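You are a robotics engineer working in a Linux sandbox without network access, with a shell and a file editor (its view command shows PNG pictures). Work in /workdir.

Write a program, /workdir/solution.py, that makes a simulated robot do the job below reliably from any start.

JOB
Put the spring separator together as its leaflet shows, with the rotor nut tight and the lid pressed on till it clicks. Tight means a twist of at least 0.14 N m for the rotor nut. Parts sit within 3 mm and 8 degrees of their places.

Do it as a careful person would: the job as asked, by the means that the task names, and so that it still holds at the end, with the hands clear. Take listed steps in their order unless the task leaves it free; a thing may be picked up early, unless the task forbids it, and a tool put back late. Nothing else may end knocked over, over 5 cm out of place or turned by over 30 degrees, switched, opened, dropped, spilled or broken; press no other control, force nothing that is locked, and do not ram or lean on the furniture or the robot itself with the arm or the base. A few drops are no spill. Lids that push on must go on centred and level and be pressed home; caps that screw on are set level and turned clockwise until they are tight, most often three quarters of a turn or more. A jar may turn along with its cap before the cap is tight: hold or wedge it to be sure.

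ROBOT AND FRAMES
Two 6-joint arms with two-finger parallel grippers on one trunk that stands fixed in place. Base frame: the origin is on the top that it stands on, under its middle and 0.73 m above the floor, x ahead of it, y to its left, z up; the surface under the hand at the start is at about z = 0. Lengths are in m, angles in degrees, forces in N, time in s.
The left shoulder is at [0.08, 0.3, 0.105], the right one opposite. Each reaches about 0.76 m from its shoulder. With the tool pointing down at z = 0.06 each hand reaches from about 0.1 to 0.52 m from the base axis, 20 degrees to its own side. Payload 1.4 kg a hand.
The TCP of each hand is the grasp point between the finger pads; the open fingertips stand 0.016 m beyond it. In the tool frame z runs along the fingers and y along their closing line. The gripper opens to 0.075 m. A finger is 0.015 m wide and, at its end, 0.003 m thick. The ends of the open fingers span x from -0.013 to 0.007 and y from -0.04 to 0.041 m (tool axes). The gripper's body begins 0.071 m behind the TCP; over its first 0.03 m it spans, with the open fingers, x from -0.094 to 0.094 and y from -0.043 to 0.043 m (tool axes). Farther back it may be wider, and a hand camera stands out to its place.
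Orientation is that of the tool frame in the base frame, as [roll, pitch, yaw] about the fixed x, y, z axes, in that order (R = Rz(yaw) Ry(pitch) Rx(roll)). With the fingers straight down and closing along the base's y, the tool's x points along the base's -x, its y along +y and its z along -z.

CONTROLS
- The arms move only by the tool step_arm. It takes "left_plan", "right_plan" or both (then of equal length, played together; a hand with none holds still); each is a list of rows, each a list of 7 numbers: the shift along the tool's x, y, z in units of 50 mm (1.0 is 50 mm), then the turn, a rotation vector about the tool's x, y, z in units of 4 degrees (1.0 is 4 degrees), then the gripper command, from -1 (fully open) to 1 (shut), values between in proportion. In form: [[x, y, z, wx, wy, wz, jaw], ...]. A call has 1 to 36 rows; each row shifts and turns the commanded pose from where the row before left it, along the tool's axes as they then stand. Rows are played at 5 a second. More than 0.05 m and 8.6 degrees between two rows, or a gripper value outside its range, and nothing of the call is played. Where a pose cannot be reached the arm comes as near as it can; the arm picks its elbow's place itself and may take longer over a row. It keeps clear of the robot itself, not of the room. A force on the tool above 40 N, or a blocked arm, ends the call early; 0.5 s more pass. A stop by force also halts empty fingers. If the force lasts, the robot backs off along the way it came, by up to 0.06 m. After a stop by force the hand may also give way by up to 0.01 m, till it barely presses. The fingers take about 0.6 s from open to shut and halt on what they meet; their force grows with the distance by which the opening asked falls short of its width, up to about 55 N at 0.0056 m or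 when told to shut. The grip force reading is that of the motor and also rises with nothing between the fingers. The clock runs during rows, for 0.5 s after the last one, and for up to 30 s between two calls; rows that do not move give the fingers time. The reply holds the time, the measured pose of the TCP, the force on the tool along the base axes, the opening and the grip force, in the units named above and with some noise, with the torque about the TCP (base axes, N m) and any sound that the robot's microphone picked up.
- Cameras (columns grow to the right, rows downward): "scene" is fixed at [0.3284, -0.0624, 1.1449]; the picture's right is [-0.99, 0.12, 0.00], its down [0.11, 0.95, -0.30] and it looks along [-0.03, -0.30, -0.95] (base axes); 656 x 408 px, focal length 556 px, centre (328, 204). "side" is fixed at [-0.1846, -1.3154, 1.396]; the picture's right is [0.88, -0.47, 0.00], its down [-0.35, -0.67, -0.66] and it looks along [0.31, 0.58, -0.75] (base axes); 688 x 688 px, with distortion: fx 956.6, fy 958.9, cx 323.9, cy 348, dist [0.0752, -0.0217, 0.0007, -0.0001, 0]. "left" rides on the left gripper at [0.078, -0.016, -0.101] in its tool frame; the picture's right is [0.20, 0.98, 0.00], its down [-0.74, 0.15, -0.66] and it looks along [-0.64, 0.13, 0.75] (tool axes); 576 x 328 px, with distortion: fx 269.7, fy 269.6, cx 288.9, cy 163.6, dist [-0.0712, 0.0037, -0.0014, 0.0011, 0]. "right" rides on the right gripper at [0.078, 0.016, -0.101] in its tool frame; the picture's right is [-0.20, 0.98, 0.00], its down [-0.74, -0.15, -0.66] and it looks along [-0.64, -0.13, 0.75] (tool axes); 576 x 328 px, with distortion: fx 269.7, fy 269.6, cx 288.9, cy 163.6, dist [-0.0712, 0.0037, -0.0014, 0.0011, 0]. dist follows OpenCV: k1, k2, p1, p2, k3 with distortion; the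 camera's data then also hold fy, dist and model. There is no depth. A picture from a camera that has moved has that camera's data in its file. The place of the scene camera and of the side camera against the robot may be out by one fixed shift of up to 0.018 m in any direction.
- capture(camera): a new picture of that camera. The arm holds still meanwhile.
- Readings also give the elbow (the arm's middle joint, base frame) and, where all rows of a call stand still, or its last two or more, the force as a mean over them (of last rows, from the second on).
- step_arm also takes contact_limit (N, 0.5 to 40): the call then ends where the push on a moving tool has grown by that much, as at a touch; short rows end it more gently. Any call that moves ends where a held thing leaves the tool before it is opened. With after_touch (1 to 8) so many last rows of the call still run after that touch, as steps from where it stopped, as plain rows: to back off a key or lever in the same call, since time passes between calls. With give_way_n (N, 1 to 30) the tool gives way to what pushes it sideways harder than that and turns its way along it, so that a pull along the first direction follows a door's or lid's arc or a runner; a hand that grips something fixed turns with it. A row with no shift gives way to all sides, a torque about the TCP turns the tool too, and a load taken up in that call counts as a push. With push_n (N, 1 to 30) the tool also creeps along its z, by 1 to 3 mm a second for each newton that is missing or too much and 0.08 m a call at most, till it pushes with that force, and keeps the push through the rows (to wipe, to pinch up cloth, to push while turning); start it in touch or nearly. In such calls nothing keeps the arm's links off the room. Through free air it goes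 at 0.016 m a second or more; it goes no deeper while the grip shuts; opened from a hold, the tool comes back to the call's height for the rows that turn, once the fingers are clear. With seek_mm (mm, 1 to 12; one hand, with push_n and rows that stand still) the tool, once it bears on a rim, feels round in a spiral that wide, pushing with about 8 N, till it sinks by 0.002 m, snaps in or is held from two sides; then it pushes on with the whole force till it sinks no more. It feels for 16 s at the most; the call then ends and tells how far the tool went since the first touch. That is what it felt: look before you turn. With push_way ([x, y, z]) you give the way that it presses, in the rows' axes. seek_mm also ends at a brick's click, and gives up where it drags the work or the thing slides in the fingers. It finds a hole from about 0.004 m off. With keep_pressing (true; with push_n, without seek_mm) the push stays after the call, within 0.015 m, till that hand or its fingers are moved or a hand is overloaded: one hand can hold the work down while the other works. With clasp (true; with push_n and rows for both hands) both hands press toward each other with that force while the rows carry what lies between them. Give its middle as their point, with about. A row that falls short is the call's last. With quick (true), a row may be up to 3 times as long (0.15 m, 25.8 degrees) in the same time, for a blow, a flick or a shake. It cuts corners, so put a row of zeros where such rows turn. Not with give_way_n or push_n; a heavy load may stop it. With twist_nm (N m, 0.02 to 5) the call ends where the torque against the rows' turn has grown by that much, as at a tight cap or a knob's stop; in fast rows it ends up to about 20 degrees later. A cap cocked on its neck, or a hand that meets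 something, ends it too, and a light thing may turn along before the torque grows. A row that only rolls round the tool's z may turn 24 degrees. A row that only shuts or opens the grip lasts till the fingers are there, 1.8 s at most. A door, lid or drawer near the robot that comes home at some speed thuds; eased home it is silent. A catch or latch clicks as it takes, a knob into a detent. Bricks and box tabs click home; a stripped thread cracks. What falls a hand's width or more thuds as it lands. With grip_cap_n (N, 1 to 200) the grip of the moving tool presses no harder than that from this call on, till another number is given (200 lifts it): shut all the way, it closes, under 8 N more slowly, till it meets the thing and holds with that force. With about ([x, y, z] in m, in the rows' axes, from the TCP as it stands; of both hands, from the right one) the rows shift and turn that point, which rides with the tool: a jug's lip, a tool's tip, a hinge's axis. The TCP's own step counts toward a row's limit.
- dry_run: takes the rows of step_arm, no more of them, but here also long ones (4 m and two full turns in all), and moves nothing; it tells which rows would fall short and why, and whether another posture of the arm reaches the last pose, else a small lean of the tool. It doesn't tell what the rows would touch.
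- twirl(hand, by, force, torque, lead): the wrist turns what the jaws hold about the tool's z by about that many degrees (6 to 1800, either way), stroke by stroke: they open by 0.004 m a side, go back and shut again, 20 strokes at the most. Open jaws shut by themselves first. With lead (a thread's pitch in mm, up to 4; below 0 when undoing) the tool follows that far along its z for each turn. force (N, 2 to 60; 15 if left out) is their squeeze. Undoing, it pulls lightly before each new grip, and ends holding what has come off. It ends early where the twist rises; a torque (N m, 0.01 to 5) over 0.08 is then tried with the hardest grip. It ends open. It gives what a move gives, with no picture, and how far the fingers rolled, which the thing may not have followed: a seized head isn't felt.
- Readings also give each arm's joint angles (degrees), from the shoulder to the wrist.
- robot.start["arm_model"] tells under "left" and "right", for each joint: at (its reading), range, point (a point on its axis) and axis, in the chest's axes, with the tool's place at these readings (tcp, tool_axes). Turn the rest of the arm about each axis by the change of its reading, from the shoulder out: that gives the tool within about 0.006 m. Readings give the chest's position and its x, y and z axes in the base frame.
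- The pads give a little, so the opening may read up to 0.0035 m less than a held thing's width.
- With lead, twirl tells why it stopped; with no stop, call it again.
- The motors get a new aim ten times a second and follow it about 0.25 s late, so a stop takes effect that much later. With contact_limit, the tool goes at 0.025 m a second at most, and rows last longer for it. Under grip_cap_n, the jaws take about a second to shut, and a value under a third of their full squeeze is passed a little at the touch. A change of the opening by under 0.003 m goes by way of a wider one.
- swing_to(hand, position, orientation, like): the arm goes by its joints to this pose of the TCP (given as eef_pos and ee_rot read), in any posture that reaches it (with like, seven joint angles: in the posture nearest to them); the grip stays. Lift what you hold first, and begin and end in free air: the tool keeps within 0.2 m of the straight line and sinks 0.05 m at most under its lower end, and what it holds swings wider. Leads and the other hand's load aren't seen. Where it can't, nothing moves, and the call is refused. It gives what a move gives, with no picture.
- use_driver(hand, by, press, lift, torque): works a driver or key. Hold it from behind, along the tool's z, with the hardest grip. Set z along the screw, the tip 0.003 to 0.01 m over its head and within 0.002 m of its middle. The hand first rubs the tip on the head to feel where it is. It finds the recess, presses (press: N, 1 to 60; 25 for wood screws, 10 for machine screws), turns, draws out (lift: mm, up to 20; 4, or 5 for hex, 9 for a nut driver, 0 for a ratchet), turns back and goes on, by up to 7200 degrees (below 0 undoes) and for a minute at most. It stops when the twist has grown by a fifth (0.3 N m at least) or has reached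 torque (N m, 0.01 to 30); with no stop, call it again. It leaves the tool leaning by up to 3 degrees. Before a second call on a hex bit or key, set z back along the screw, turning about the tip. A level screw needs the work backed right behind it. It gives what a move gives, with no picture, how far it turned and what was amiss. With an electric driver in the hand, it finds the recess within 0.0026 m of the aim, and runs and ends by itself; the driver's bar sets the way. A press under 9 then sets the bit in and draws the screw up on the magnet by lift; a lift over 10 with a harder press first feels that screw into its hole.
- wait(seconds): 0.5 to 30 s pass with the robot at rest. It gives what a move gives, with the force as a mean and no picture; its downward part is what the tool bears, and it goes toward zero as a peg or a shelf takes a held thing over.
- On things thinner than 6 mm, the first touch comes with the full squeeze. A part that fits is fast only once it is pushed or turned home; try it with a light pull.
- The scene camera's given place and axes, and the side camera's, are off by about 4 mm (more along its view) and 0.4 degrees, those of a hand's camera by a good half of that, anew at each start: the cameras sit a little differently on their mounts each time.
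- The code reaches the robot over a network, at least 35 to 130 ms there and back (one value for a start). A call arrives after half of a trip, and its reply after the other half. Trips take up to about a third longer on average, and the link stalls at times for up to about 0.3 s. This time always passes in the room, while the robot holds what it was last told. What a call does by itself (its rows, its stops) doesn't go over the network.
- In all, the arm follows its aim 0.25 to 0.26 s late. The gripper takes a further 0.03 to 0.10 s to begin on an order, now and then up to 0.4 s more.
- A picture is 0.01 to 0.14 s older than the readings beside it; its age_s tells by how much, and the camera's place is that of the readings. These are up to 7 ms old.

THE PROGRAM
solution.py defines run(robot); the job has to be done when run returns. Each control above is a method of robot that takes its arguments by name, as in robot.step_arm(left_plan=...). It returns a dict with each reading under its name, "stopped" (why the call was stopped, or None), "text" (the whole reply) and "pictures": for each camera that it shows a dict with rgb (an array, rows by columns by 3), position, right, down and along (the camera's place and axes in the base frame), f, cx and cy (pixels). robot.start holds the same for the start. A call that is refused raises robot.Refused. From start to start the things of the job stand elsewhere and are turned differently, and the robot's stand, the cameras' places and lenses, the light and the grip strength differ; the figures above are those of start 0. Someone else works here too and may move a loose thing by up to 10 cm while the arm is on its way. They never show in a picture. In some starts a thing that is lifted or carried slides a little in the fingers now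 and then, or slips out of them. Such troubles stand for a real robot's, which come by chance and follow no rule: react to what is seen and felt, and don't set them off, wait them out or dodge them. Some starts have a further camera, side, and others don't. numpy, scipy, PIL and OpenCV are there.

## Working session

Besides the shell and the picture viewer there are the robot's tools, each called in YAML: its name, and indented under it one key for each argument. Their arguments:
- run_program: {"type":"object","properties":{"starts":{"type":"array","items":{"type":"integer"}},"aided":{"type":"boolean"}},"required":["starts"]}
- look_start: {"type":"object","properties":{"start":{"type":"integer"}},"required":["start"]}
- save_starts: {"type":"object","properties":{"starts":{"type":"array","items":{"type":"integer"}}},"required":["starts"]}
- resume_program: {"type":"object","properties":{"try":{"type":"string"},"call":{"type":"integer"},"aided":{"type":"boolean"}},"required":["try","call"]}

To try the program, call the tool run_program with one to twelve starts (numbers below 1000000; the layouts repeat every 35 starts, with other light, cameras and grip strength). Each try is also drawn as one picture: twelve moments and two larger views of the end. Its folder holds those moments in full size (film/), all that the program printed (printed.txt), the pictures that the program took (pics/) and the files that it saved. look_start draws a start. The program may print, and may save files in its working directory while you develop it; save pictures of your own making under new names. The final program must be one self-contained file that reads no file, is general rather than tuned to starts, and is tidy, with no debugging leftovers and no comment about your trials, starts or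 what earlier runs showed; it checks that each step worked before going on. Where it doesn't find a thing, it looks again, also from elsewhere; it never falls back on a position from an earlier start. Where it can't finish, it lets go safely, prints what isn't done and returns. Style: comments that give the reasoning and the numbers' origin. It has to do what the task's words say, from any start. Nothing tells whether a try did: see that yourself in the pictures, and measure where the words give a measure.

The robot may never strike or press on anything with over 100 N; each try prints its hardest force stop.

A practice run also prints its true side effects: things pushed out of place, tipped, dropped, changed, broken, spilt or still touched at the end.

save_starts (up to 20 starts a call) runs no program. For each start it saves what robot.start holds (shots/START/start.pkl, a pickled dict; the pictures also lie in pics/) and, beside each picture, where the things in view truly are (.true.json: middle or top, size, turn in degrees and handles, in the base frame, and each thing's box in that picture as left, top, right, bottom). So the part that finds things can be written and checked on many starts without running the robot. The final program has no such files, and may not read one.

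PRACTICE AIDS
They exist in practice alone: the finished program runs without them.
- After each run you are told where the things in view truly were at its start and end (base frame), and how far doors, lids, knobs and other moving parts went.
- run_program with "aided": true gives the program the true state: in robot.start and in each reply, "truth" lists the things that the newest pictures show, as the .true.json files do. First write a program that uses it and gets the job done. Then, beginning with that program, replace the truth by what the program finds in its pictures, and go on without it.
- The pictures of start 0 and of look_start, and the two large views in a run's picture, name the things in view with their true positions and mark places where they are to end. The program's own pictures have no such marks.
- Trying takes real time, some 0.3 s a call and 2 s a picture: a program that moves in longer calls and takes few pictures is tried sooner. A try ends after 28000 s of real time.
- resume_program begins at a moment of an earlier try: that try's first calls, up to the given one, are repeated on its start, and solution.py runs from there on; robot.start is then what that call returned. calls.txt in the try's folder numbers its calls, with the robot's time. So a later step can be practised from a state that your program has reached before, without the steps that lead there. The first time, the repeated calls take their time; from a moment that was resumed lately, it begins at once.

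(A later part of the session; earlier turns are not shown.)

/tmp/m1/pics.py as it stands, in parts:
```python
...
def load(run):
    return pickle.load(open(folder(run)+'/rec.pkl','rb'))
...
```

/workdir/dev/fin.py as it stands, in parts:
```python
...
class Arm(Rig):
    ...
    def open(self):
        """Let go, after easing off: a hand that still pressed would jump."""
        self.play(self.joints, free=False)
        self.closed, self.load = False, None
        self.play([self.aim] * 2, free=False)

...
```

run_program:
  starts: [211,222,233,244,255,266,277,288,299,310,321,332]

```text
start 211: the program ran to its end; ended at 651 s after 432 calls; force stops 0; side effects: none; picture: runs/040_start211/film.png
truly, at the start (base frame, m): catch cup middle [0.156, -0.158, 0.028], turned 48.0 degrees; orange rotor middle [0.256, 0.063, 0.013], turned 178.0 degrees; separator drum middle [0.467, 0.084, 0.031], turned -83.0 degrees; chute gate middle [0.373, -0.339, 0.006], turned 25.0 degrees; feed hopper middle [0.259, -0.026, 0.023], turned 7.0 degrees; rotor nut middle [0.432, -0.107, 0.007], turned 65.0 degrees; drum lid middle [0.227, -0.314, 0.014], turned -36.0 degrees; thumb nut middle [0.383, 0.283, 0.007], turned 90.0 degrees; thumb nut middle [0.373, 0.353, 0.007], turned 90.0 degrees; press bridge middle [0.463, 0.318, 0.006], turned -86.0 degrees; palm knob middle [0.283, 0.328, 0.015], turned 90.0 degrees; gate rest middle [0.238, -0.152, 0.007], turned 0.0 degrees; brass die middle [0.243, 0.473, 0.008], turned -84.0 degrees; spring separator leaflet middle [0.632, -0.122, 0.133], turned -90.0 degrees; hand press leaflet middle [0.632, 0.488, 0.133], turned -90.0 degrees; press ram middle [0.448, 0.673, 0.045], turned -95.0 degrees
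truly, at the end (base frame, m): catch cup middle [0.348, -0.179, 0.034], turned -72.0 degrees; orange rotor middle [0.348, -0.082, 0.086], turned 180.0 degrees; separator drum middle [0.349, -0.114, 0.101], turned -89.0 degrees; chute gate middle [0.349, -0.149, 0.118], turned 91.0 degrees; feed hopper middle [0.348, -0.082, 0.16], turned 68.0 degrees; rotor nut middle [0.348, -0.082, 0.106], turned -159.0 degrees; drum lid middle [0.348, -0.082, 0.139], turned -62.0 degrees; brass die middle [0.243, 0.473, 0.008], turned -84.0 degrees; palm knob middle [0.283, 0.328, 0.015], turned 90.0 degrees; thumb nut middle [0.373, 0.353, 0.007], turned 90.0 degrees; press ram middle [0.448, 0.673, 0.045], turned -95.0 degrees; thumb nut middle [0.383, 0.283, 0.007], turned 90.0 degrees
The separator is put together.

start 222: the program ran to its end; ended at 635 s after 385 calls; force stops 0; side effects: none; picture: runs/040_start222/film.png
truly, at the start (base frame, m): catch cup middle [0.382, -0.061, 0.028], turned -72.0 degrees; orange rotor middle [0.261, 0.117, 0.013], turned -173.0 degrees; separator drum middle [0.409, 0.072, 0.031], turned -93.0 degrees; chute gate middle [0.12, -0.099, 0.006], turned -176.0 degrees; feed hopper middle [0.043, -0.139, 0.023], turned -88.0 degrees; rotor nut middle [0.261, 0.035, 0.007], turned 46.0 degrees; drum lid middle [0.148, 0.006, 0.014], turned -120.0 degrees; thumb nut middle [0.333, 0.333, 0.007], turned 90.0 degrees; press bridge middle [0.413, 0.368, 0.006], turned -86.0 degrees; thumb nut middle [0.323, 0.403, 0.007], turned 90.0 degrees; palm knob middle [0.233, 0.378, 0.015], turned 90.0 degrees; spring separator leaflet middle [0.579, -0.069, 0.133], turned -91.0 degrees; hand press leaflet middle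 [0.582, 0.538, 0.133], turned -90.0 degrees; gate rest middle [0.188, -0.102, 0.007], turned 0.0 degrees; brass die middle [0.193, 0.523, 0.008], turned -84.0 degrees
truly, at the end (base frame, m): catch cup middle [0.298, -0.13, 0.034], turned -28.0 degrees; orange rotor middle [0.298, -0.032, 0.086], turned -180.0 degrees; separator drum middle [0.299, -0.064, 0.101], turned -89.0 degrees; chute gate middle [0.299, -0.099, 0.118], turned 91.0 degrees; feed hopper middle [0.298, -0.032, 0.16], turned -104.0 degrees; rotor nut middle [0.298, -0.032, 0.106], turned 74.0 degrees; drum lid middle [0.298, -0.032, 0.139], turned -120.0 degrees; brass die middle [0.193, 0.523, 0.008], turned -84.0 degrees; palm knob middle [0.233, 0.378, 0.015], turned 90.0 degrees; thumb nut middle [0.323, 0.403, 0.007], turned 90.0 degrees; thumb nut middle [0.333, 0.333, 0.007], turned 90.0 degrees; press bridge middle [0.413, 0.368, 0.006], turned -86.0 degrees
Setback: the drum slipped out
The separator is put together.

start 233: the program ran to its end; ended at 576 s after 357 calls; force stops 0; side effects: none; picture: runs/040_start233/film.png
truly, at the start (base frame, m): catch cup middle [0.302, 0.069, 0.028], turned 1.0 degrees; orange rotor middle [0.231, -0.065, 0.013], turned 68.0 degrees; separator drum middle [0.474, 0.074, 0.031], turned -94.0 degrees; chute gate middle [0.217, 0.117, 0.006], turned -81.0 degrees; feed hopper middle [0.478, -0.314, 0.023], turned -15.0 degrees; rotor nut middle [0.418, -0.074, 0.007], turned -178.0 degrees; drum lid middle [0.174, -0.253, 0.014], turned -11.0 degrees; thumb nut middle [0.383, 0.283, 0.007], turned 90.0 degrees; thumb nut middle [0.373, 0.353, 0.007], turned 90.0 degrees; press bridge middle [0.463, 0.318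, 0.006], turned -86.0 degrees; palm knob middle [0.283, 0.328, 0.015], turned 90.0 degrees; gate rest middle [0.238, -0.152, 0.007], turned 0.0 degrees; spring separator leaflet middle [0.632, -0.122, 0.133], turned -90.0 degrees; hand press leaflet middle [0.632, 0.488, 0.133], turned -90.0 degrees; press ram middle [0.448, 0.673, 0.045], turned -95.0 degrees
truly, at the end (base frame, m): catch cup middle [0.348, -0.18, 0.034], turned 118.0 degrees; orange rotor middle [0.348, -0.082, 0.086], turned 0.0 degrees; separator drum middle [0.347, -0.113, 0.101], turned -91.0 degrees; chute gate middle [0.347, -0.149, 0.118], turned 89.0 degrees; feed hopper middle [0.348, -0.081, 0.16], turned -59.0 degrees; rotor nut middle [0.348, -0.082, 0.106], turned -44.0 degrees; drum lid middle [0.348, -0.081, 0.139], turned 53.0 degrees; palm knob middle [0.283, 0.328, 0.015], turned 90.0 degrees; thumb nut middle [0.373, 0.353, 0.007], turned 90.0 degrees; press ram middle [0.448, 0.673, 0.045], turned -95.0 degrees; thumb nut middle [0.383, 0.283, 0.007], turned 90.0 degrees
The separator is put together.

start 244: the program ran to its end; ended at 653 s after 381 calls; force stops 0; side effects: none; picture: runs/040_start244/film.png
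truly, at the start (base frame, m): catch cup middle [0.377, -0.28, 0.028], turned -21.0 degrees; orange rotor middle [0.074, -0.155, 0.013], turned -9.0 degrees; separator drum middle [0.36, 0.1, 0.031], turned 105.0 degrees; chute gate middle [0.228, 0.082, 0.006], turned -24.0 degrees; feed hopper middle [0.362, -0.182, 0.023], turned -169.0 degrees; rotor nut middle [0.192, -0.043, 0.007], turned -20.0 degrees; drum lid middle [0.246, -0.24, 0.014], turned 129.0 degrees; thumb nut middle [0.333, 0.333, 0.007], turned 90.0 degrees; press bridge middle [0.413, 0.368, 0.006], turned -86.0 degrees; thumb nut middle [0.323, 0.403, 0.007], turned 90.0 degrees; palm knob middle [0.233, 0.378, 0.015], turned 90.0 degrees; spring separator leaflet middle [0.579, -0.113, 0.133], turned -91.0 degrees; hand press leaflet middle [0.582, 0.538, 0.133], turned -90.0 degrees; gate rest middle [0.188, -0.102, 0.007], turned 0.0 degrees; brass die middle [0.193, 0.523, 0.008], turned -84.0 degrees
truly, at the end (base frame, m): catch cup middle [0.298, -0.13, 0.034], turned -53.0 degrees; orange rotor middle [0.298, -0.032, 0.086], turned -90.0 degrees; separator drum middle [0.299, -0.063, 0.101], turned -89.0 degrees; chute gate middle [0.299, -0.098, 0.118], turned 91.0 degrees; feed hopper middle [0.299, -0.031, 0.16], turned -138.0 degrees; rotor nut middle [0.298, -0.032, 0.106], turned -36.0 degrees; drum lid middle [0.298, -0.031, 0.139], turned -171.0 degrees; brass die middle [0.193, 0.523, 0.008], turned -84.0 degrees; palm knob middle [0.233, 0.378, 0.015], turned 90.0 degrees; thumb nut middle [0.323, 0.403, 0.007], turned 90.0 degrees; thumb nut middle [0.333, 0.333, 0.007], turned 90.0 degrees; press bridge middle [0.413, 0.368, 0.006], turned -86.0 degrees; hand press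 leaflet middle [0.582, 0.538, 0.133], turned -90.0 degrees
The separator is put together.

start 255: the program ran to its end; ended at 629 s after 394 calls; force stops 0; side effects: none; picture: runs/040_start255/film.png
truly, at the start (base frame, m): catch cup middle [0.198, 0.006, 0.028], turned -39.0 degrees; orange rotor middle [0.209, 0.187, 0.013], turned -139.0 degrees; separator drum middle [0.391, 0.111, 0.031], turned 54.0 degrees; chute gate middle [0.39, -0.009, 0.006], turned 53.0 degrees; feed hopper middle [0.322, -0.279, 0.023], turned -68.0 degrees; rotor nut middle [0.212, 0.091, 0.007], turned -71.0 degrees; drum lid middle [0.198, -0.232, 0.014], turned -113.0 degrees; thumb nut middle [0.333, 0.333, 0.007], turned 90.0 degrees; press bridge middle [0.413, 0.368, 0.006], turned -86.0 degrees; thumb nut middle [0.323, 0.403, 0.007], turned 90.0 degrees; palm knob middle [0.233, 0.378, 0.015], turned 90.0 degrees; spring separator leaflet middle [0.58, -0.08, 0.133], turned -89.0 degrees; hand press leaflet middle [0.582, 0.538, 0.133], turned -90.0 degrees; gate rest middle [0.188, -0.102, 0.007], turned 0.0 degrees; brass die middle [0.193, 0.523, 0.008], turned -84.0 degrees; return spring middle [0.308, 0.688, 0.025], turned 90.0 degrees
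truly, at the end (base frame, m): catch cup middle [0.298, -0.129, 0.034], turned 111.0 degrees; separator drum middle [0.299, -0.063, 0.101], turned -89.0 degrees; chute gate middle [0.299, -0.099, 0.118], turned 91.0 degrees; feed hopper middle [0.298, -0.031, 0.16], turned -8.0 degrees; drum lid middle [0.298, -0.031, 0.139], turned -143.0 degrees; brass die middle [0.193, 0.523, 0.008], turned -84.0 degrees; return spring middle [0.308, 0.688, 0.025], turned 90.0 degrees; palm knob middle [0.233, 0.378, 0.015], turned 90.0 degrees; return spring middle [0.293, 0.758, 0.025], turned 160.0 degrees; thumb nut middle [0.323, 0.403, 0.007], turned 90.0 degrees; press ram middle [0.398, 0.723, 0.045], turned -95.0 degrees; thumb nut middle [0.333, 0.333, 0.007], turned 90.0 degrees; press bridge middle [0.413, 0.368, 0.006], turned -86.0 degrees
Setback: the chute gate slipped out
The separator is put together.

start 266: the program ran to its end; ended at 619 s after 397 calls; force stops 0; side effects: none; picture: runs/040_start266/film.png
truly, at the start (base frame, m): catch cup middle [0.426, -0.084, 0.028], turned -152.0 degrees; orange rotor middle [0.21, 0.154, 0.013], turned -167.0 degrees; separator drum middle [0.39, 0.107, 0.031], turned -2.0 degrees; chute gate middle [0.239, -0.234, 0.006], turned -90.0 degrees; feed hopper middle [0.308, -0.243, 0.023], turned 150.0 degrees; rotor nut middle [0.268, 0.0, 0.007], turned 102.0 degrees; drum lid middle [0.42, -0.324, 0.014], turned -166.0 degrees; thumb nut middle [0.383, 0.333, 0.007], turned 90.0 degrees; press bridge middle [0.463, 0.368, 0.006], turned -86.0 degrees; thumb nut middle [0.373, 0.403, 0.007], turned 90.0 degrees; palm knob middle [0.283, 0.378, 0.015], turned 90.0 degrees; gate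 rest middle [0.238, -0.102, 0.007], turned 0.0 degrees; brass die middle [0.243, 0.523, 0.008], turned -84.0 degrees; spring separator leaflet middle [0.626, -0.066, 0.133], turned -89.0 degrees; hand press leaflet middle [0.632, 0.538, 0.133], turned -90.0 degrees
truly, at the end (base frame, m): catch cup middle [0.348, -0.131, 0.034], turned -153.0 degrees; separator drum middle [0.349, -0.063, 0.101], turned -88.0 degrees; chute gate middle [0.35, -0.098, 0.118], turned 92.0 degrees; feed hopper middle [0.348, -0.031, 0.16], turned 107.0 degrees; rotor nut middle [0.348, -0.032, 0.106], turned -88.0 degrees; drum lid middle [0.348, -0.031, 0.139], turned -75.0 degrees; brass die middle [0.243, 0.523, 0.008], turned -84.0 degrees; palm knob middle [0.283, 0.378, 0.015], turned 90.0 degrees; thumb nut middle [0.373, 0.403, 0.007], turned 90.0 degrees; thumb nut middle [0.383, 0.333, 0.007], turned 90.0 degrees; press bridge middle [0.463, 0.368, 0.006], turned -86.0 degrees
The separator is put together.

start 277: the program ran to its end; ended at 550 s after 371 calls; force stops 0; side effects: none; picture: runs/040_start277/film.png
truly, at the start (base frame, m): catch cup middle [0.452, -0.059, 0.028], turned -79.0 degrees; orange rotor middle [0.198, 0.068, 0.013], turned 163.0 degrees; separator drum middle [0.444, 0.11, 0.031], turned -97.0 degrees; chute gate middle [0.266, -0.213, 0.006], turned -138.0 degrees; feed hopper middle [0.102, -0.116, 0.023], turned -18.0 degrees; rotor nut middle [0.292, -0.308, 0.007], turned -180.0 degrees; drum lid middle [0.381, -0.264, 0.014], turned -141.0 degrees; thumb nut middle [0.383, 0.333, 0.007], turned 90.0 degrees; press bridge middle [0.463, 0.368, 0.006], turned -86.0 degrees; thumb nut middle [0.373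, 0.403, 0.007], turned 90.0 degrees; palm knob middle [0.283, 0.378, 0.015], turned 90.0 degrees; gate rest middle [0.238, -0.102, 0.007], turned 0.0 degrees; brass die middle [0.243, 0.523, 0.008], turned -84.0 degrees; spring separator leaflet middle [0.621, -0.053, 0.133], turned -88.0 degrees; hand press leaflet middle [0.632, 0.538, 0.133], turned -90.0 degrees; press ram middle [0.448, 0.723, 0.045], turned -95.0 degrees
truly, at the end (base frame, m): catch cup middle [0.348, -0.131, 0.034], turned -35.0 degrees; orange rotor middle [0.348, -0.032, 0.086], turned 85.0 degrees; separator drum middle [0.348, -0.064, 0.101], turned -88.0 degrees; chute gate middle [0.35, -0.099, 0.118], turned 92.0 degrees; feed hopper middle [0.347, -0.032, 0.16], turned -18.0 degrees; rotor nut middle [0.348, -0.032, 0.106], turned -130.0 degrees; drum lid middle [0.347, -0.032, 0.139], turned -52.0 degrees; brass die middle [0.243, 0.523, 0.008], turned -84.0 degrees; palm knob middle [0.283, 0.378, 0.015], turned 90.0 degrees; thumb nut middle [0.373, 0.403, 0.007], turned 90.0 degrees; thumb nut middle [0.383, 0.333, 0.007], turned 90.0 degrees; press ram middle [0.448, 0.723, 0.045], turned -95.0 degrees; press bridge middle [0.463, 0.368, 0.006], turned -86.0 degrees
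The separator is put together.

start 288: the program ran to its end; ended at 498 s after 336 calls; force stops 0; side effects: none; picture: runs/040_start288/film.png
truly, at the start (base frame, m): catch cup middle [0.375, -0.107, 0.028], turned 25.0 degrees; orange rotor middle [0.189, 0.127, 0.013], turned 70.0 degrees; separator drum middle [0.386, 0.116, 0.031], turned -117.0 degrees; chute gate middle [0.431, -0.227, 0.006], turned 89.0 degrees; feed hopper middle [0.074, -0.13, 0.023], turned 159.0 degrees; rotor nut middle [0.216, 0.031, 0.007], turned -33.0 degrees; drum lid middle [0.265, -0.262, 0.014], turned -90.0 degrees; thumb nut middle [0.333, 0.333, 0.007], turned 90.0 degrees; press bridge middle [0.413, 0.368, 0.006], turned -86.0 degrees; thumb nut middle [0.323, 0.403, 0.007], turned 90.0 degrees; palm knob middle [0.233, 0.378, 0.015], turned 90.0 degrees; spring separator leaflet middle [0.582, -0.072, 0.133], turned -90.0 degrees; hand press leaflet middle [0.582, 0.538, 0.133], turned -90.0 degrees; gate rest middle [0.188, -0.102, 0.007], turned 0.0 degrees; brass die middle [0.193, 0.523, 0.008], turned -84.0 degrees; return spring middle [0.308, 0.688, 0.025], turned 90.0 degrees
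truly, at the end (base frame, m): catch cup middle [0.298, -0.129, 0.034], turned 40.0 degrees; orange rotor middle [0.298, -0.032, 0.086], turned 90.0 degrees; separator drum middle [0.298, -0.063, 0.101], turned -91.0 degrees; chute gate middle [0.297, -0.099, 0.118], turned 89.0 degrees; feed hopper middle [0.299, -0.031, 0.16], turned 159.0 degrees; rotor nut middle [0.298, -0.032, 0.106], turned 93.0 degrees; drum lid middle [0.298, -0.031, 0.139], turned -32.0 degrees; brass die middle [0.193, 0.523, 0.008], turned -84.0 degrees; return spring middle [0.308, 0.688, 0.025], turned 90.0 degrees; palm knob middle [0.233, 0.378, 0.015], turned 90.0 degrees; return spring middle [0.293, 0.758, 0.025], turned 160.0 degrees; thumb nut middle [0.323, 0.403, 0.007], turned 90.0 degrees; press ram middle [0.398, 0.723, 0.045], turned -95.0 degrees; thumb nut middle [0.333, 0.333, 0.007], turned 90.0 degrees; press bridge middle [0.413, 0.368, 0.006], turned -86.0 degrees; hand press leaflet middle [0.582, 0.538, 0.133], turned -90.0 degrees
Setback: the rotor nut is not where it was
The separator is put together.

start 299: the program ran to its end; ended at 672 s after 414 calls; force stops 0; side effects: none; picture: runs/040_start299/film.png
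truly, at the start (base frame, m): catch cup middle [0.259, -0.352, 0.028], turned -73.0 degrees; orange rotor middle [0.451, 0.054, 0.013], turned 5.0 degrees; separator drum middle [0.414, -0.057, 0.031], turned -175.0 degrees; chute gate middle [0.281, -0.098, 0.008], turned 0.0 degrees; feed hopper middle [0.439, -0.302, 0.023], turned 36.0 degrees; rotor nut middle [0.156, -0.322, 0.007], turned -47.0 degrees; drum lid middle [0.189, -0.057, 0.014], turned -40.0 degrees; thumb nut middle [0.373, 0.303, 0.007], turned 90.0 degrees; thumb nut middle [0.383, 0.233, 0.007], turned 90.0 degrees; press bridge middle [0.463, 0.268, 0.006], turned -86.0 degrees; palm knob middle [0.283, 0.278, 0.015], turned 90.0 degrees; gate rest middle [0.238, -0.202, 0.007], turned 0.0 degrees; brass die middle [0.243, 0.423, 0.008], turned -84.0 degrees; hand press leaflet middle [0.632, 0.438, 0.133], turned -90.0 degrees; spring separator leaflet middle [0.617, -0.101, 0.133], turned -86.0 degrees; return spring middle [0.358, 0.588, 0.025], turned 90.0 degrees
truly, at the end (base frame, m): catch cup middle [0.348, -0.23, 0.034], turned -148.0 degrees; orange rotor middle [0.348, -0.132, 0.086], turned 0.0 degrees; separator drum middle [0.347, -0.163, 0.101], turned -91.0 degrees; chute gate middle [0.347, -0.198, 0.118], turned 89.0 degrees; feed hopper middle [0.348, -0.13, 0.16], turned 66.0 degrees; rotor nut middle [0.348, -0.132, 0.106], turned 107.0 degrees; drum lid middle [0.348, -0.131, 0.139], turned -56.0 degrees; brass die middle [0.243, 0.423, 0.008], turned -84.0 degrees; return spring middle [0.358, 0.588, 0.025], turned 90.0 degrees; return spring middle [0.343, 0.658, 0.025], turned 160.0 degrees; press ram middle [0.448, 0.623, 0.045], turned -95.0 degrees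; palm knob middle [0.283, 0.278, 0.015], turned 90.0 degrees; thumb nut middle [0.373, 0.303, 0.007], turned 90.0 degrees
The separator is put together.

start 310: the program ran to its end; ended at 616 s after 385 calls; force stops 0; side effects: none; picture: runs/040_start310/film.png
truly, at the start (base frame, m): catch cup middle [0.45, -0.226, 0.028], turned 65.0 degrees; orange rotor middle [0.209, 0.044, 0.013], turned 6.0 degrees; separator drum middle [0.387, 0.109, 0.031], turned -133.0 degrees; chute gate middle [0.172, -0.213, 0.006], turned -158.0 degrees; feed hopper middle [0.334, -0.233, 0.023], turned -149.0 degrees; rotor nut middle [0.375, -0.306, 0.007], turned -98.0 degrees; drum lid middle [0.276, -0.337, 0.014], turned 173.0 degrees; thumb nut middle [0.383, 0.283, 0.007], turned 90.0 degrees; thumb nut middle [0.373, 0.353, 0.007], turned 90.0 degrees; press bridge middle [0.463, 0.318, 0.006], turned -86.0 degrees; palm knob middle [0.283, 0.328, 0.015], turned 90.0 degrees; gate rest middle [0.238, -0.152, 0.007], turned 0.0 degrees; hand press leaflet middle [0.632, 0.488, 0.133], turned -90.0 degrees; spring separator leaflet middle [0.628, -0.102, 0.133], turned -91.0 degrees; press ram middle [0.448, 0.673, 0.045], turned -95.0 degrees
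truly, at the end (base frame, m): catch cup middle [0.347, -0.181, 0.034], turned 94.0 degrees; orange rotor middle [0.348, -0.082, 0.086], turned 1.0 degrees; separator drum middle [0.348, -0.113, 0.101], turned -90.0 degrees; chute gate middle [0.348, -0.148, 0.118], turned 90.0 degrees; feed hopper middle [0.348, -0.08, 0.16], turned -105.0 degrees; rotor nut middle [0.348, -0.082, 0.106], turned -68.0 degrees; drum lid middle [0.348, -0.081, 0.139], turned 143.0 degrees; palm knob middle [0.283, 0.328, 0.015], turned 90.0 degrees; thumb nut middle [0.373, 0.353, 0.007], turned 90.0 degrees; press ram middle [0.448, 0.673, 0.045], turned -95.0 degrees; thumb nut middle [0.383, 0.283, 0.007], turned 90.0 degrees
The separator is put together.

start 321: the program ran to its end; ended at 1469 s after 582 calls; force stops 0; side effects: none; picture: runs/040_start321/film.png
truly, at the start (base frame, m): catch cup middle [0.449, -0.204, 0.028], turned -20.0 degrees; orange rotor middle [0.221, 0.006, 0.013], turned 8.0 degrees; separator drum middle [0.374, 0.102, 0.031], turned 13.0 degrees; chute gate middle [0.138, -0.2, 0.006], turned 32.0 degrees; feed hopper middle [0.471, -0.322, 0.023], turned 93.0 degrees; rotor nut middle [0.237, 0.114, 0.007], turned -104.0 degrees; drum lid middle [0.283, -0.323, 0.014], turned -86.0 degrees; thumb nut middle [0.383, 0.283, 0.007], turned 90.0 degrees; thumb nut middle [0.373, 0.353, 0.007], turned 90.0 degrees; press bridge middle [0.463, 0.318, 0.006], turned -86.0 degrees; palm knob middle [0.283, 0.328, 0.015], turned 90.0 degrees; gate rest middle [0.238, -0.152, 0.007], turned 0.0 degrees; brass die middle [0.243, 0.473, 0.008], turned -84.0 degrees; spring separator leaflet middle [0.629, -0.115, 0.133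], turned -91.0 degrees; hand press leaflet middle [0.632, 0.488, 0.133], turned -90.0 degrees; return spring middle [0.358, 0.638, 0.025], turned 90.0 degrees
truly, at the end (base frame, m): catch cup middle [0.349, -0.18, 0.034], turned 142.0 degrees; orange rotor middle [0.348, -0.082, 0.086], turned 0.0 degrees; separator drum middle [0.349, -0.114, 0.101], turned -89.0 degrees; chute gate middle [0.114, -0.292, 0.006], turned 31.0 degrees; feed hopper middle [0.471, -0.322, 0.023], turned 93.0 degrees; rotor nut middle [0.348, -0.082, 0.106], turned -4.0 degrees; drum lid middle [0.283, -0.323, 0.014], turned -86.0 degrees; brass die middle [0.243, 0.473, 0.008], turned -84.0 degrees; return spring middle [0.358, 0.638, 0.025], turned 90.0 degrees; return spring middle [0.343, 0.708, 0.025], turned 160.0 degrees; palm knob middle [0.283, 0.328, 0.015], turned 90.0 degrees; thumb nut middle [0.373, 0.353, 0.007], turned 90.0 degrees; press ram middle [0.448, 0.673, 0.045], turned -95.0 degrees; thumb nut middle [0.383, 0.283, 0.007], turned 90.0 degrees
Setback: the chute gate is not where it was
Setback: the right hand gets no view of [ 119. -288.    6.]
Setback: the right hand gets no view of [ 119. -288.    6.]
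Setback: the chute gate is nowhere to be seen
Setback: the right hand gets no view of [ 119. -288.    6.]
Setback: the right hand gets no view of [ 120. -288.    6.]
Setback: the chute gate is nowhere to be seen
Setback: the right hand gets no view of [ 120. -288.    6.]
Setback: the chute gate is nowhere to be seen
Setback: the right hand gets no view of [ 120. -288.    6.]
Setback: the chute gate is nowhere to be seen
Setback: the right hand gets no view of [ 120. -288.    6.]
Setback: the chute gate is nowhere to be seen
Setback: the right hand gets no view of [ 120. -288.    6.]
Setback: the chute gate is nowhere to be seen
Setback: the right hand gets no view of [ 120. -288.    6.]
Setback: the chute gate is nowhere to be seen
Not fitted: chute gate, lid, hopper

start 332: the program ran to its end; ended at 532 s after 352 calls; force stops 0; side effects: none; picture: runs/040_start332/film.png
truly, at the start (base frame, m): catch cup middle [0.196, 0.002, 0.028], turned -35.0 degrees; orange rotor middle [0.172, 0.136, 0.013], turned -98.0 degrees; separator drum middle [0.371, 0.167, 0.031], turned -153.0 degrees; chute gate middle [0.314, -0.226, 0.006], turned -124.0 degrees; feed hopper middle [0.175, -0.181, 0.023], turned 34.0 degrees; rotor nut middle [0.434, -0.029, 0.007], turned -13.0 degrees; drum lid middle [0.416, -0.252, 0.014], turned 4.0 degrees; thumb nut middle [0.333, 0.333, 0.007], turned 90.0 degrees; press bridge middle [0.413, 0.368, 0.006], turned -86.0 degrees; thumb nut middle [0.323, 0.403, 0.007], turned 90.0 degrees; palm knob middle [0.233, 0.378, 0.015], turned 90.0 degrees; spring separator leaflet middle [0.582, -0.072, 0.133], turned -90.0 degrees; hand press leaflet middle [0.582, 0.538, 0.133], turned -90.0 degrees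; gate rest middle [0.188, -0.102, 0.007], turned 0.0 degrees; brass die middle [0.193, 0.523, 0.008], turned -84.0 degrees; return spring middle [0.308, 0.688, 0.025], turned 90.0 degrees
truly, at the end (base frame, m): catch cup middle [0.298, -0.131, 0.034], turned 157.0 degrees; orange rotor middle [0.298, -0.032, 0.086], turned -179.0 degrees; separator drum middle [0.298, -0.063, 0.101], turned -90.0 degrees; chute gate middle [0.299, -0.098, 0.118], turned 90.0 degrees; feed hopper middle [0.297, -0.031, 0.16], turned 63.0 degrees; drum lid middle [0.298, -0.031, 0.139], turned 50.0 degrees; brass die middle [0.193, 0.523, 0.008], turned -84.0 degrees; palm knob middle [0.233, 0.378, 0.015], turned 90.0 degrees; thumb nut middle [0.323, 0.403, 0.007], turned 90.0 degrees; thumb nut middle [0.333, 0.333, 0.007], turned 90.0 degrees; press ram middle [0.398, 0.723, 0.045], turned -95.0 degrees; press bridge middle [0.413, 0.368, 0.006], turned -86.0 degrees; hand press leaflet middle [0.582, 0.538, 0.133], turned -90.0 degrees
Setback: the rotor is not where it was
The separator is put together.
```

View /workdir/runs/040_start321/film.png

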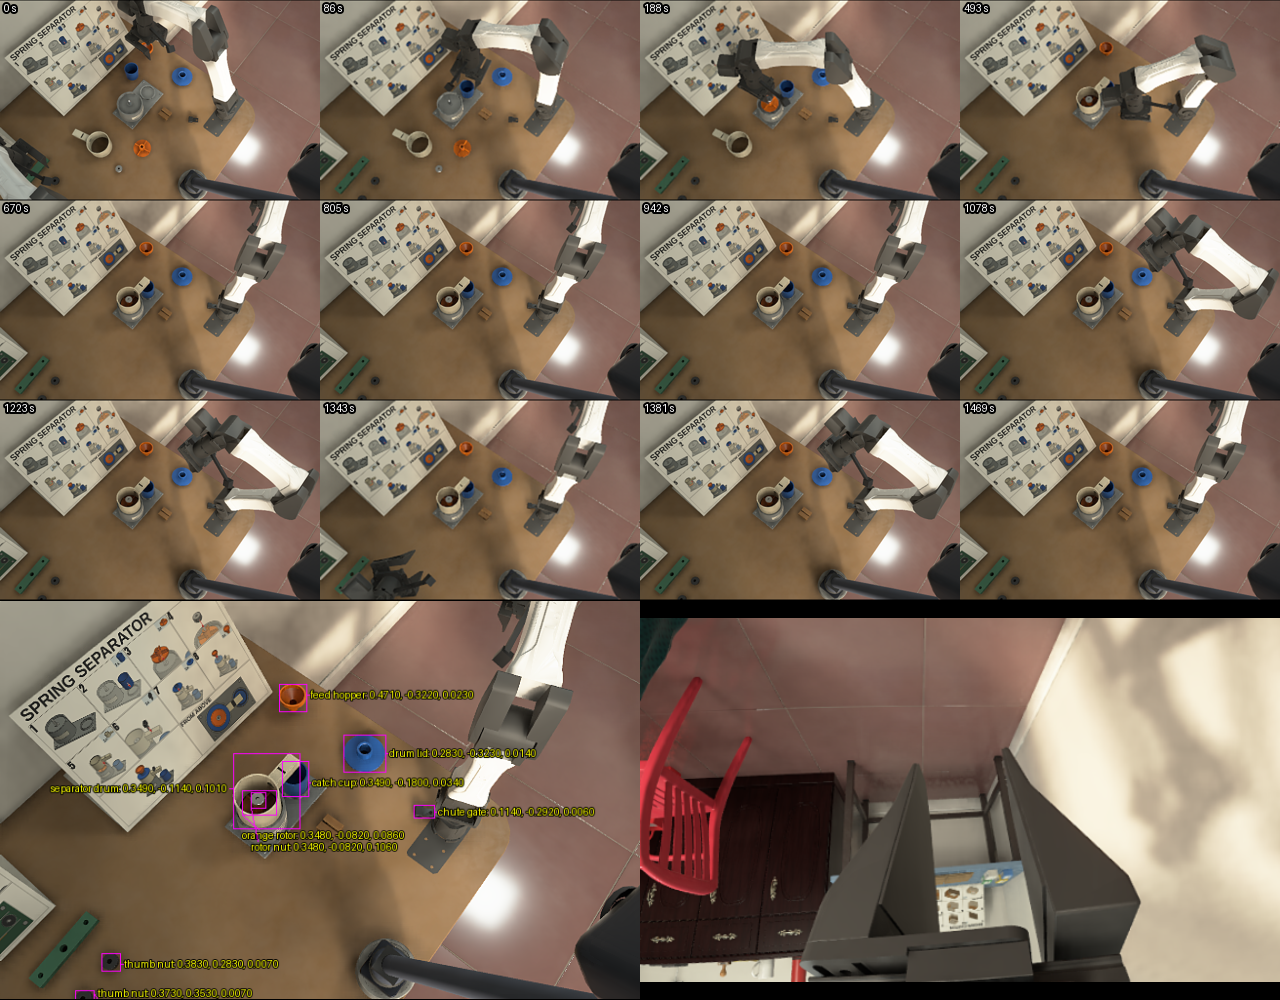

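```bash
cd /workdir; cp -r src src_ctx14a; cp solution.py solution_ctx14a.py; ls runs/040_start321; ls runs/040_start321/pics | grep png | tail -30; cat runs/040_start321/printed.txt | head
```

```text
calls.txt
film
film.png
pics
printed.txt
solution.py
569_scene.png
570_side.png
572_right.png
574_right.png
576_right.png
579_left.png
582_right.png
584_right.png
586_right.png
588_right.png
592_left.png
594_scene.png
595_side.png
596_scene.png
597_side.png
599_right.png
601_scene.png
602_side.png
604_right.png
606_scene.png
607_side.png
609_right.png
611_right.png
613_right.png
616_left.png
619_right.png
621_right.png
623_right.png
625_right.png
628_left.png
Setback: the chute gate is not where it was
Setback: the right hand gets no view of [ 119. -288.    6.]
Setback: the right hand gets no view of [ 119. -288.    6.]
Setback: the chute gate is nowhere to be seen
Setback: the right hand gets no view of [ 119. -288.    6.]
Setback: the right hand gets no view of [ 120. -288.    6.]
Setback: the chute gate is nowhere to be seen
Setback: the right hand gets no view of [ 120. -288.    6.]
Setback: the chute gate is nowhere to be seen
Setback: the right hand gets no view of [ 120. -288.    6.]
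```

```bash
cd /workdir; python3 - <<'E'
import cv2, json, numpy as np
d='runs/040_start321/pics/'
out=[]
for n in ['594_scene','595_side','592_left','628_left']:
    im=cv2.imread(d+n+'.png'); j=json.load(open(d+n+'.json'))
    print(n, im.shape, {k:(np.round(v,3).tolist() if isinstance(v,(list,float)) else v) for k,v in j.items() if k in('position','along','f','cx','cy')})
    p=np.array([.114,-.292,.006])-np.array(j['position'])
    z=p@np.array(j['along']); u=j['cx']+j['f']*(p@np.array(j['right']))/z; v=j['cy']+j['f']*(p@np.array(j['down']))/z
    print(u,v,z)
    if 'left' in n:
        out.append(cv2.resize(im,(640,480)))
    else:
        c=cv2.getRectSubPix(im,(128,96),(u,v)); out.append(cv2.resize(c,(640,480),interpolation=cv2.INTER_CUBIC))
cv2.imwrite('/tmp/a.png',np.vstack([np.hstack(out[:2]),np.hstack(out[2:])]))
E
grep -n "" runs/040_start321/calls.txt | sed -n '235,300p' | cut -c1-150
```

```text
594_scene (408, 656, 3) {'position': [0.024, 0.161, 0.987], 'along': [0.256, -0.32, -0.912], 'f': 560.5, 'cx': 328.0, 'cy': 204.0}
440.43650916375 218.86163875858955 1.0625191600000001
595_side (688, 688, 3) {'position': [-0.36, 0.67, 1.485], 'along': [0.429, -0.422, -0.799], 'f': 956.6, 'cx': 323.9, 'cy': 348.0}
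512.9833554127525 390.61869413746143 1.79024938
592_left (328, 576, 3) {'position': [0.176, 0.164, 0.248], 'along': [0.704, -0.054, -0.708], 'f': 269.7, 'cx': 288.9, 'cy': 163.6}
397.65705760310493 -711.6453164344766 0.1521168
628_left (328, 576, 3) {'position': [0.177, 0.163, 0.248], 'along': [0.698, -0.059, -0.713], 'f': 269.7, 'cx': 288.9, 'cy': 163.6}
394.70190177410376 -686.9325326268638 0.15586236
235:235 368.1 s step_arm
236:236 368.9 s step_arm
237:237 370.1 s step_arm
238:238 376.3 s step_arm
239:239 377.1 s step_arm
240:240 377.9 s step_arm
241:241 379.1 s step_arm
242:242 380.3 s step_arm
243:243 381.5 s step_arm
244:244 382.7 s step_arm
245:245 383.9 s step_arm
246:246 384.6 s step_arm
247:247 385.8 s step_arm
248:248 387.6 s step_arm
249:249 387.7 s capture
250:250 396.2 s step_arm
251:251 396.3 s capture
252:252 397.8 s step_arm
253:253 398.6 s step_arm
254:254 399.8 s step_arm
255:255 400.7 s step_arm
256:256 401.5 s step_arm
257:257 402.3 s step_arm
258:258 403.1 s step_arm
259:259 403.9 s step_arm
260:260 405.1 s step_arm
261:261 406.9 s step_arm
262:262 406.9 s capture
263:263 412.8 s step_arm
264:264 412.8 s capture
265:265 415.5 s step_arm
266:266 416.5 s step_arm
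267:267 417.3 s step_arm
268:268 418.4 s step_arm
269:269 420.2 s step_arm
270:270 420.3 s capture
271:271 424.8 s step_arm
272:272 424.8 s capture
273:273 426.4 s step_arm
274:274 427.2 s step_arm
275:275 428.4 s step_arm
276:276 429.6 s step_arm
277:277 431.2 s step_arm
278:278 431.3 s capture
279:279 436.3 s step_arm
280:280 436.4 s capture
281:281 437.8 s step_arm
282:282 439.8 s step_arm
283:283 439.9 s capture
284:284 441.2 s step_arm
285:285 442.0 s step_arm
286:286 442.8 s step_arm
287:287 443.6 s step_arm
288:288 444.4 s step_arm
289:289 445.4 s step_arm
290:290 453.2 s step_arm
291:291 454.2 s step_arm
292:292 455.4 s step_arm
293:293 456.3 s step_arm
294:294 457.1 s step_arm
295:295 458.3 s step_arm
296:296 460.1 s step_arm
297:297 460.2 s capture
298:298 493.4 s step_arm
299:299 493.4 s capture
300:300 500.2 s step_arm
```

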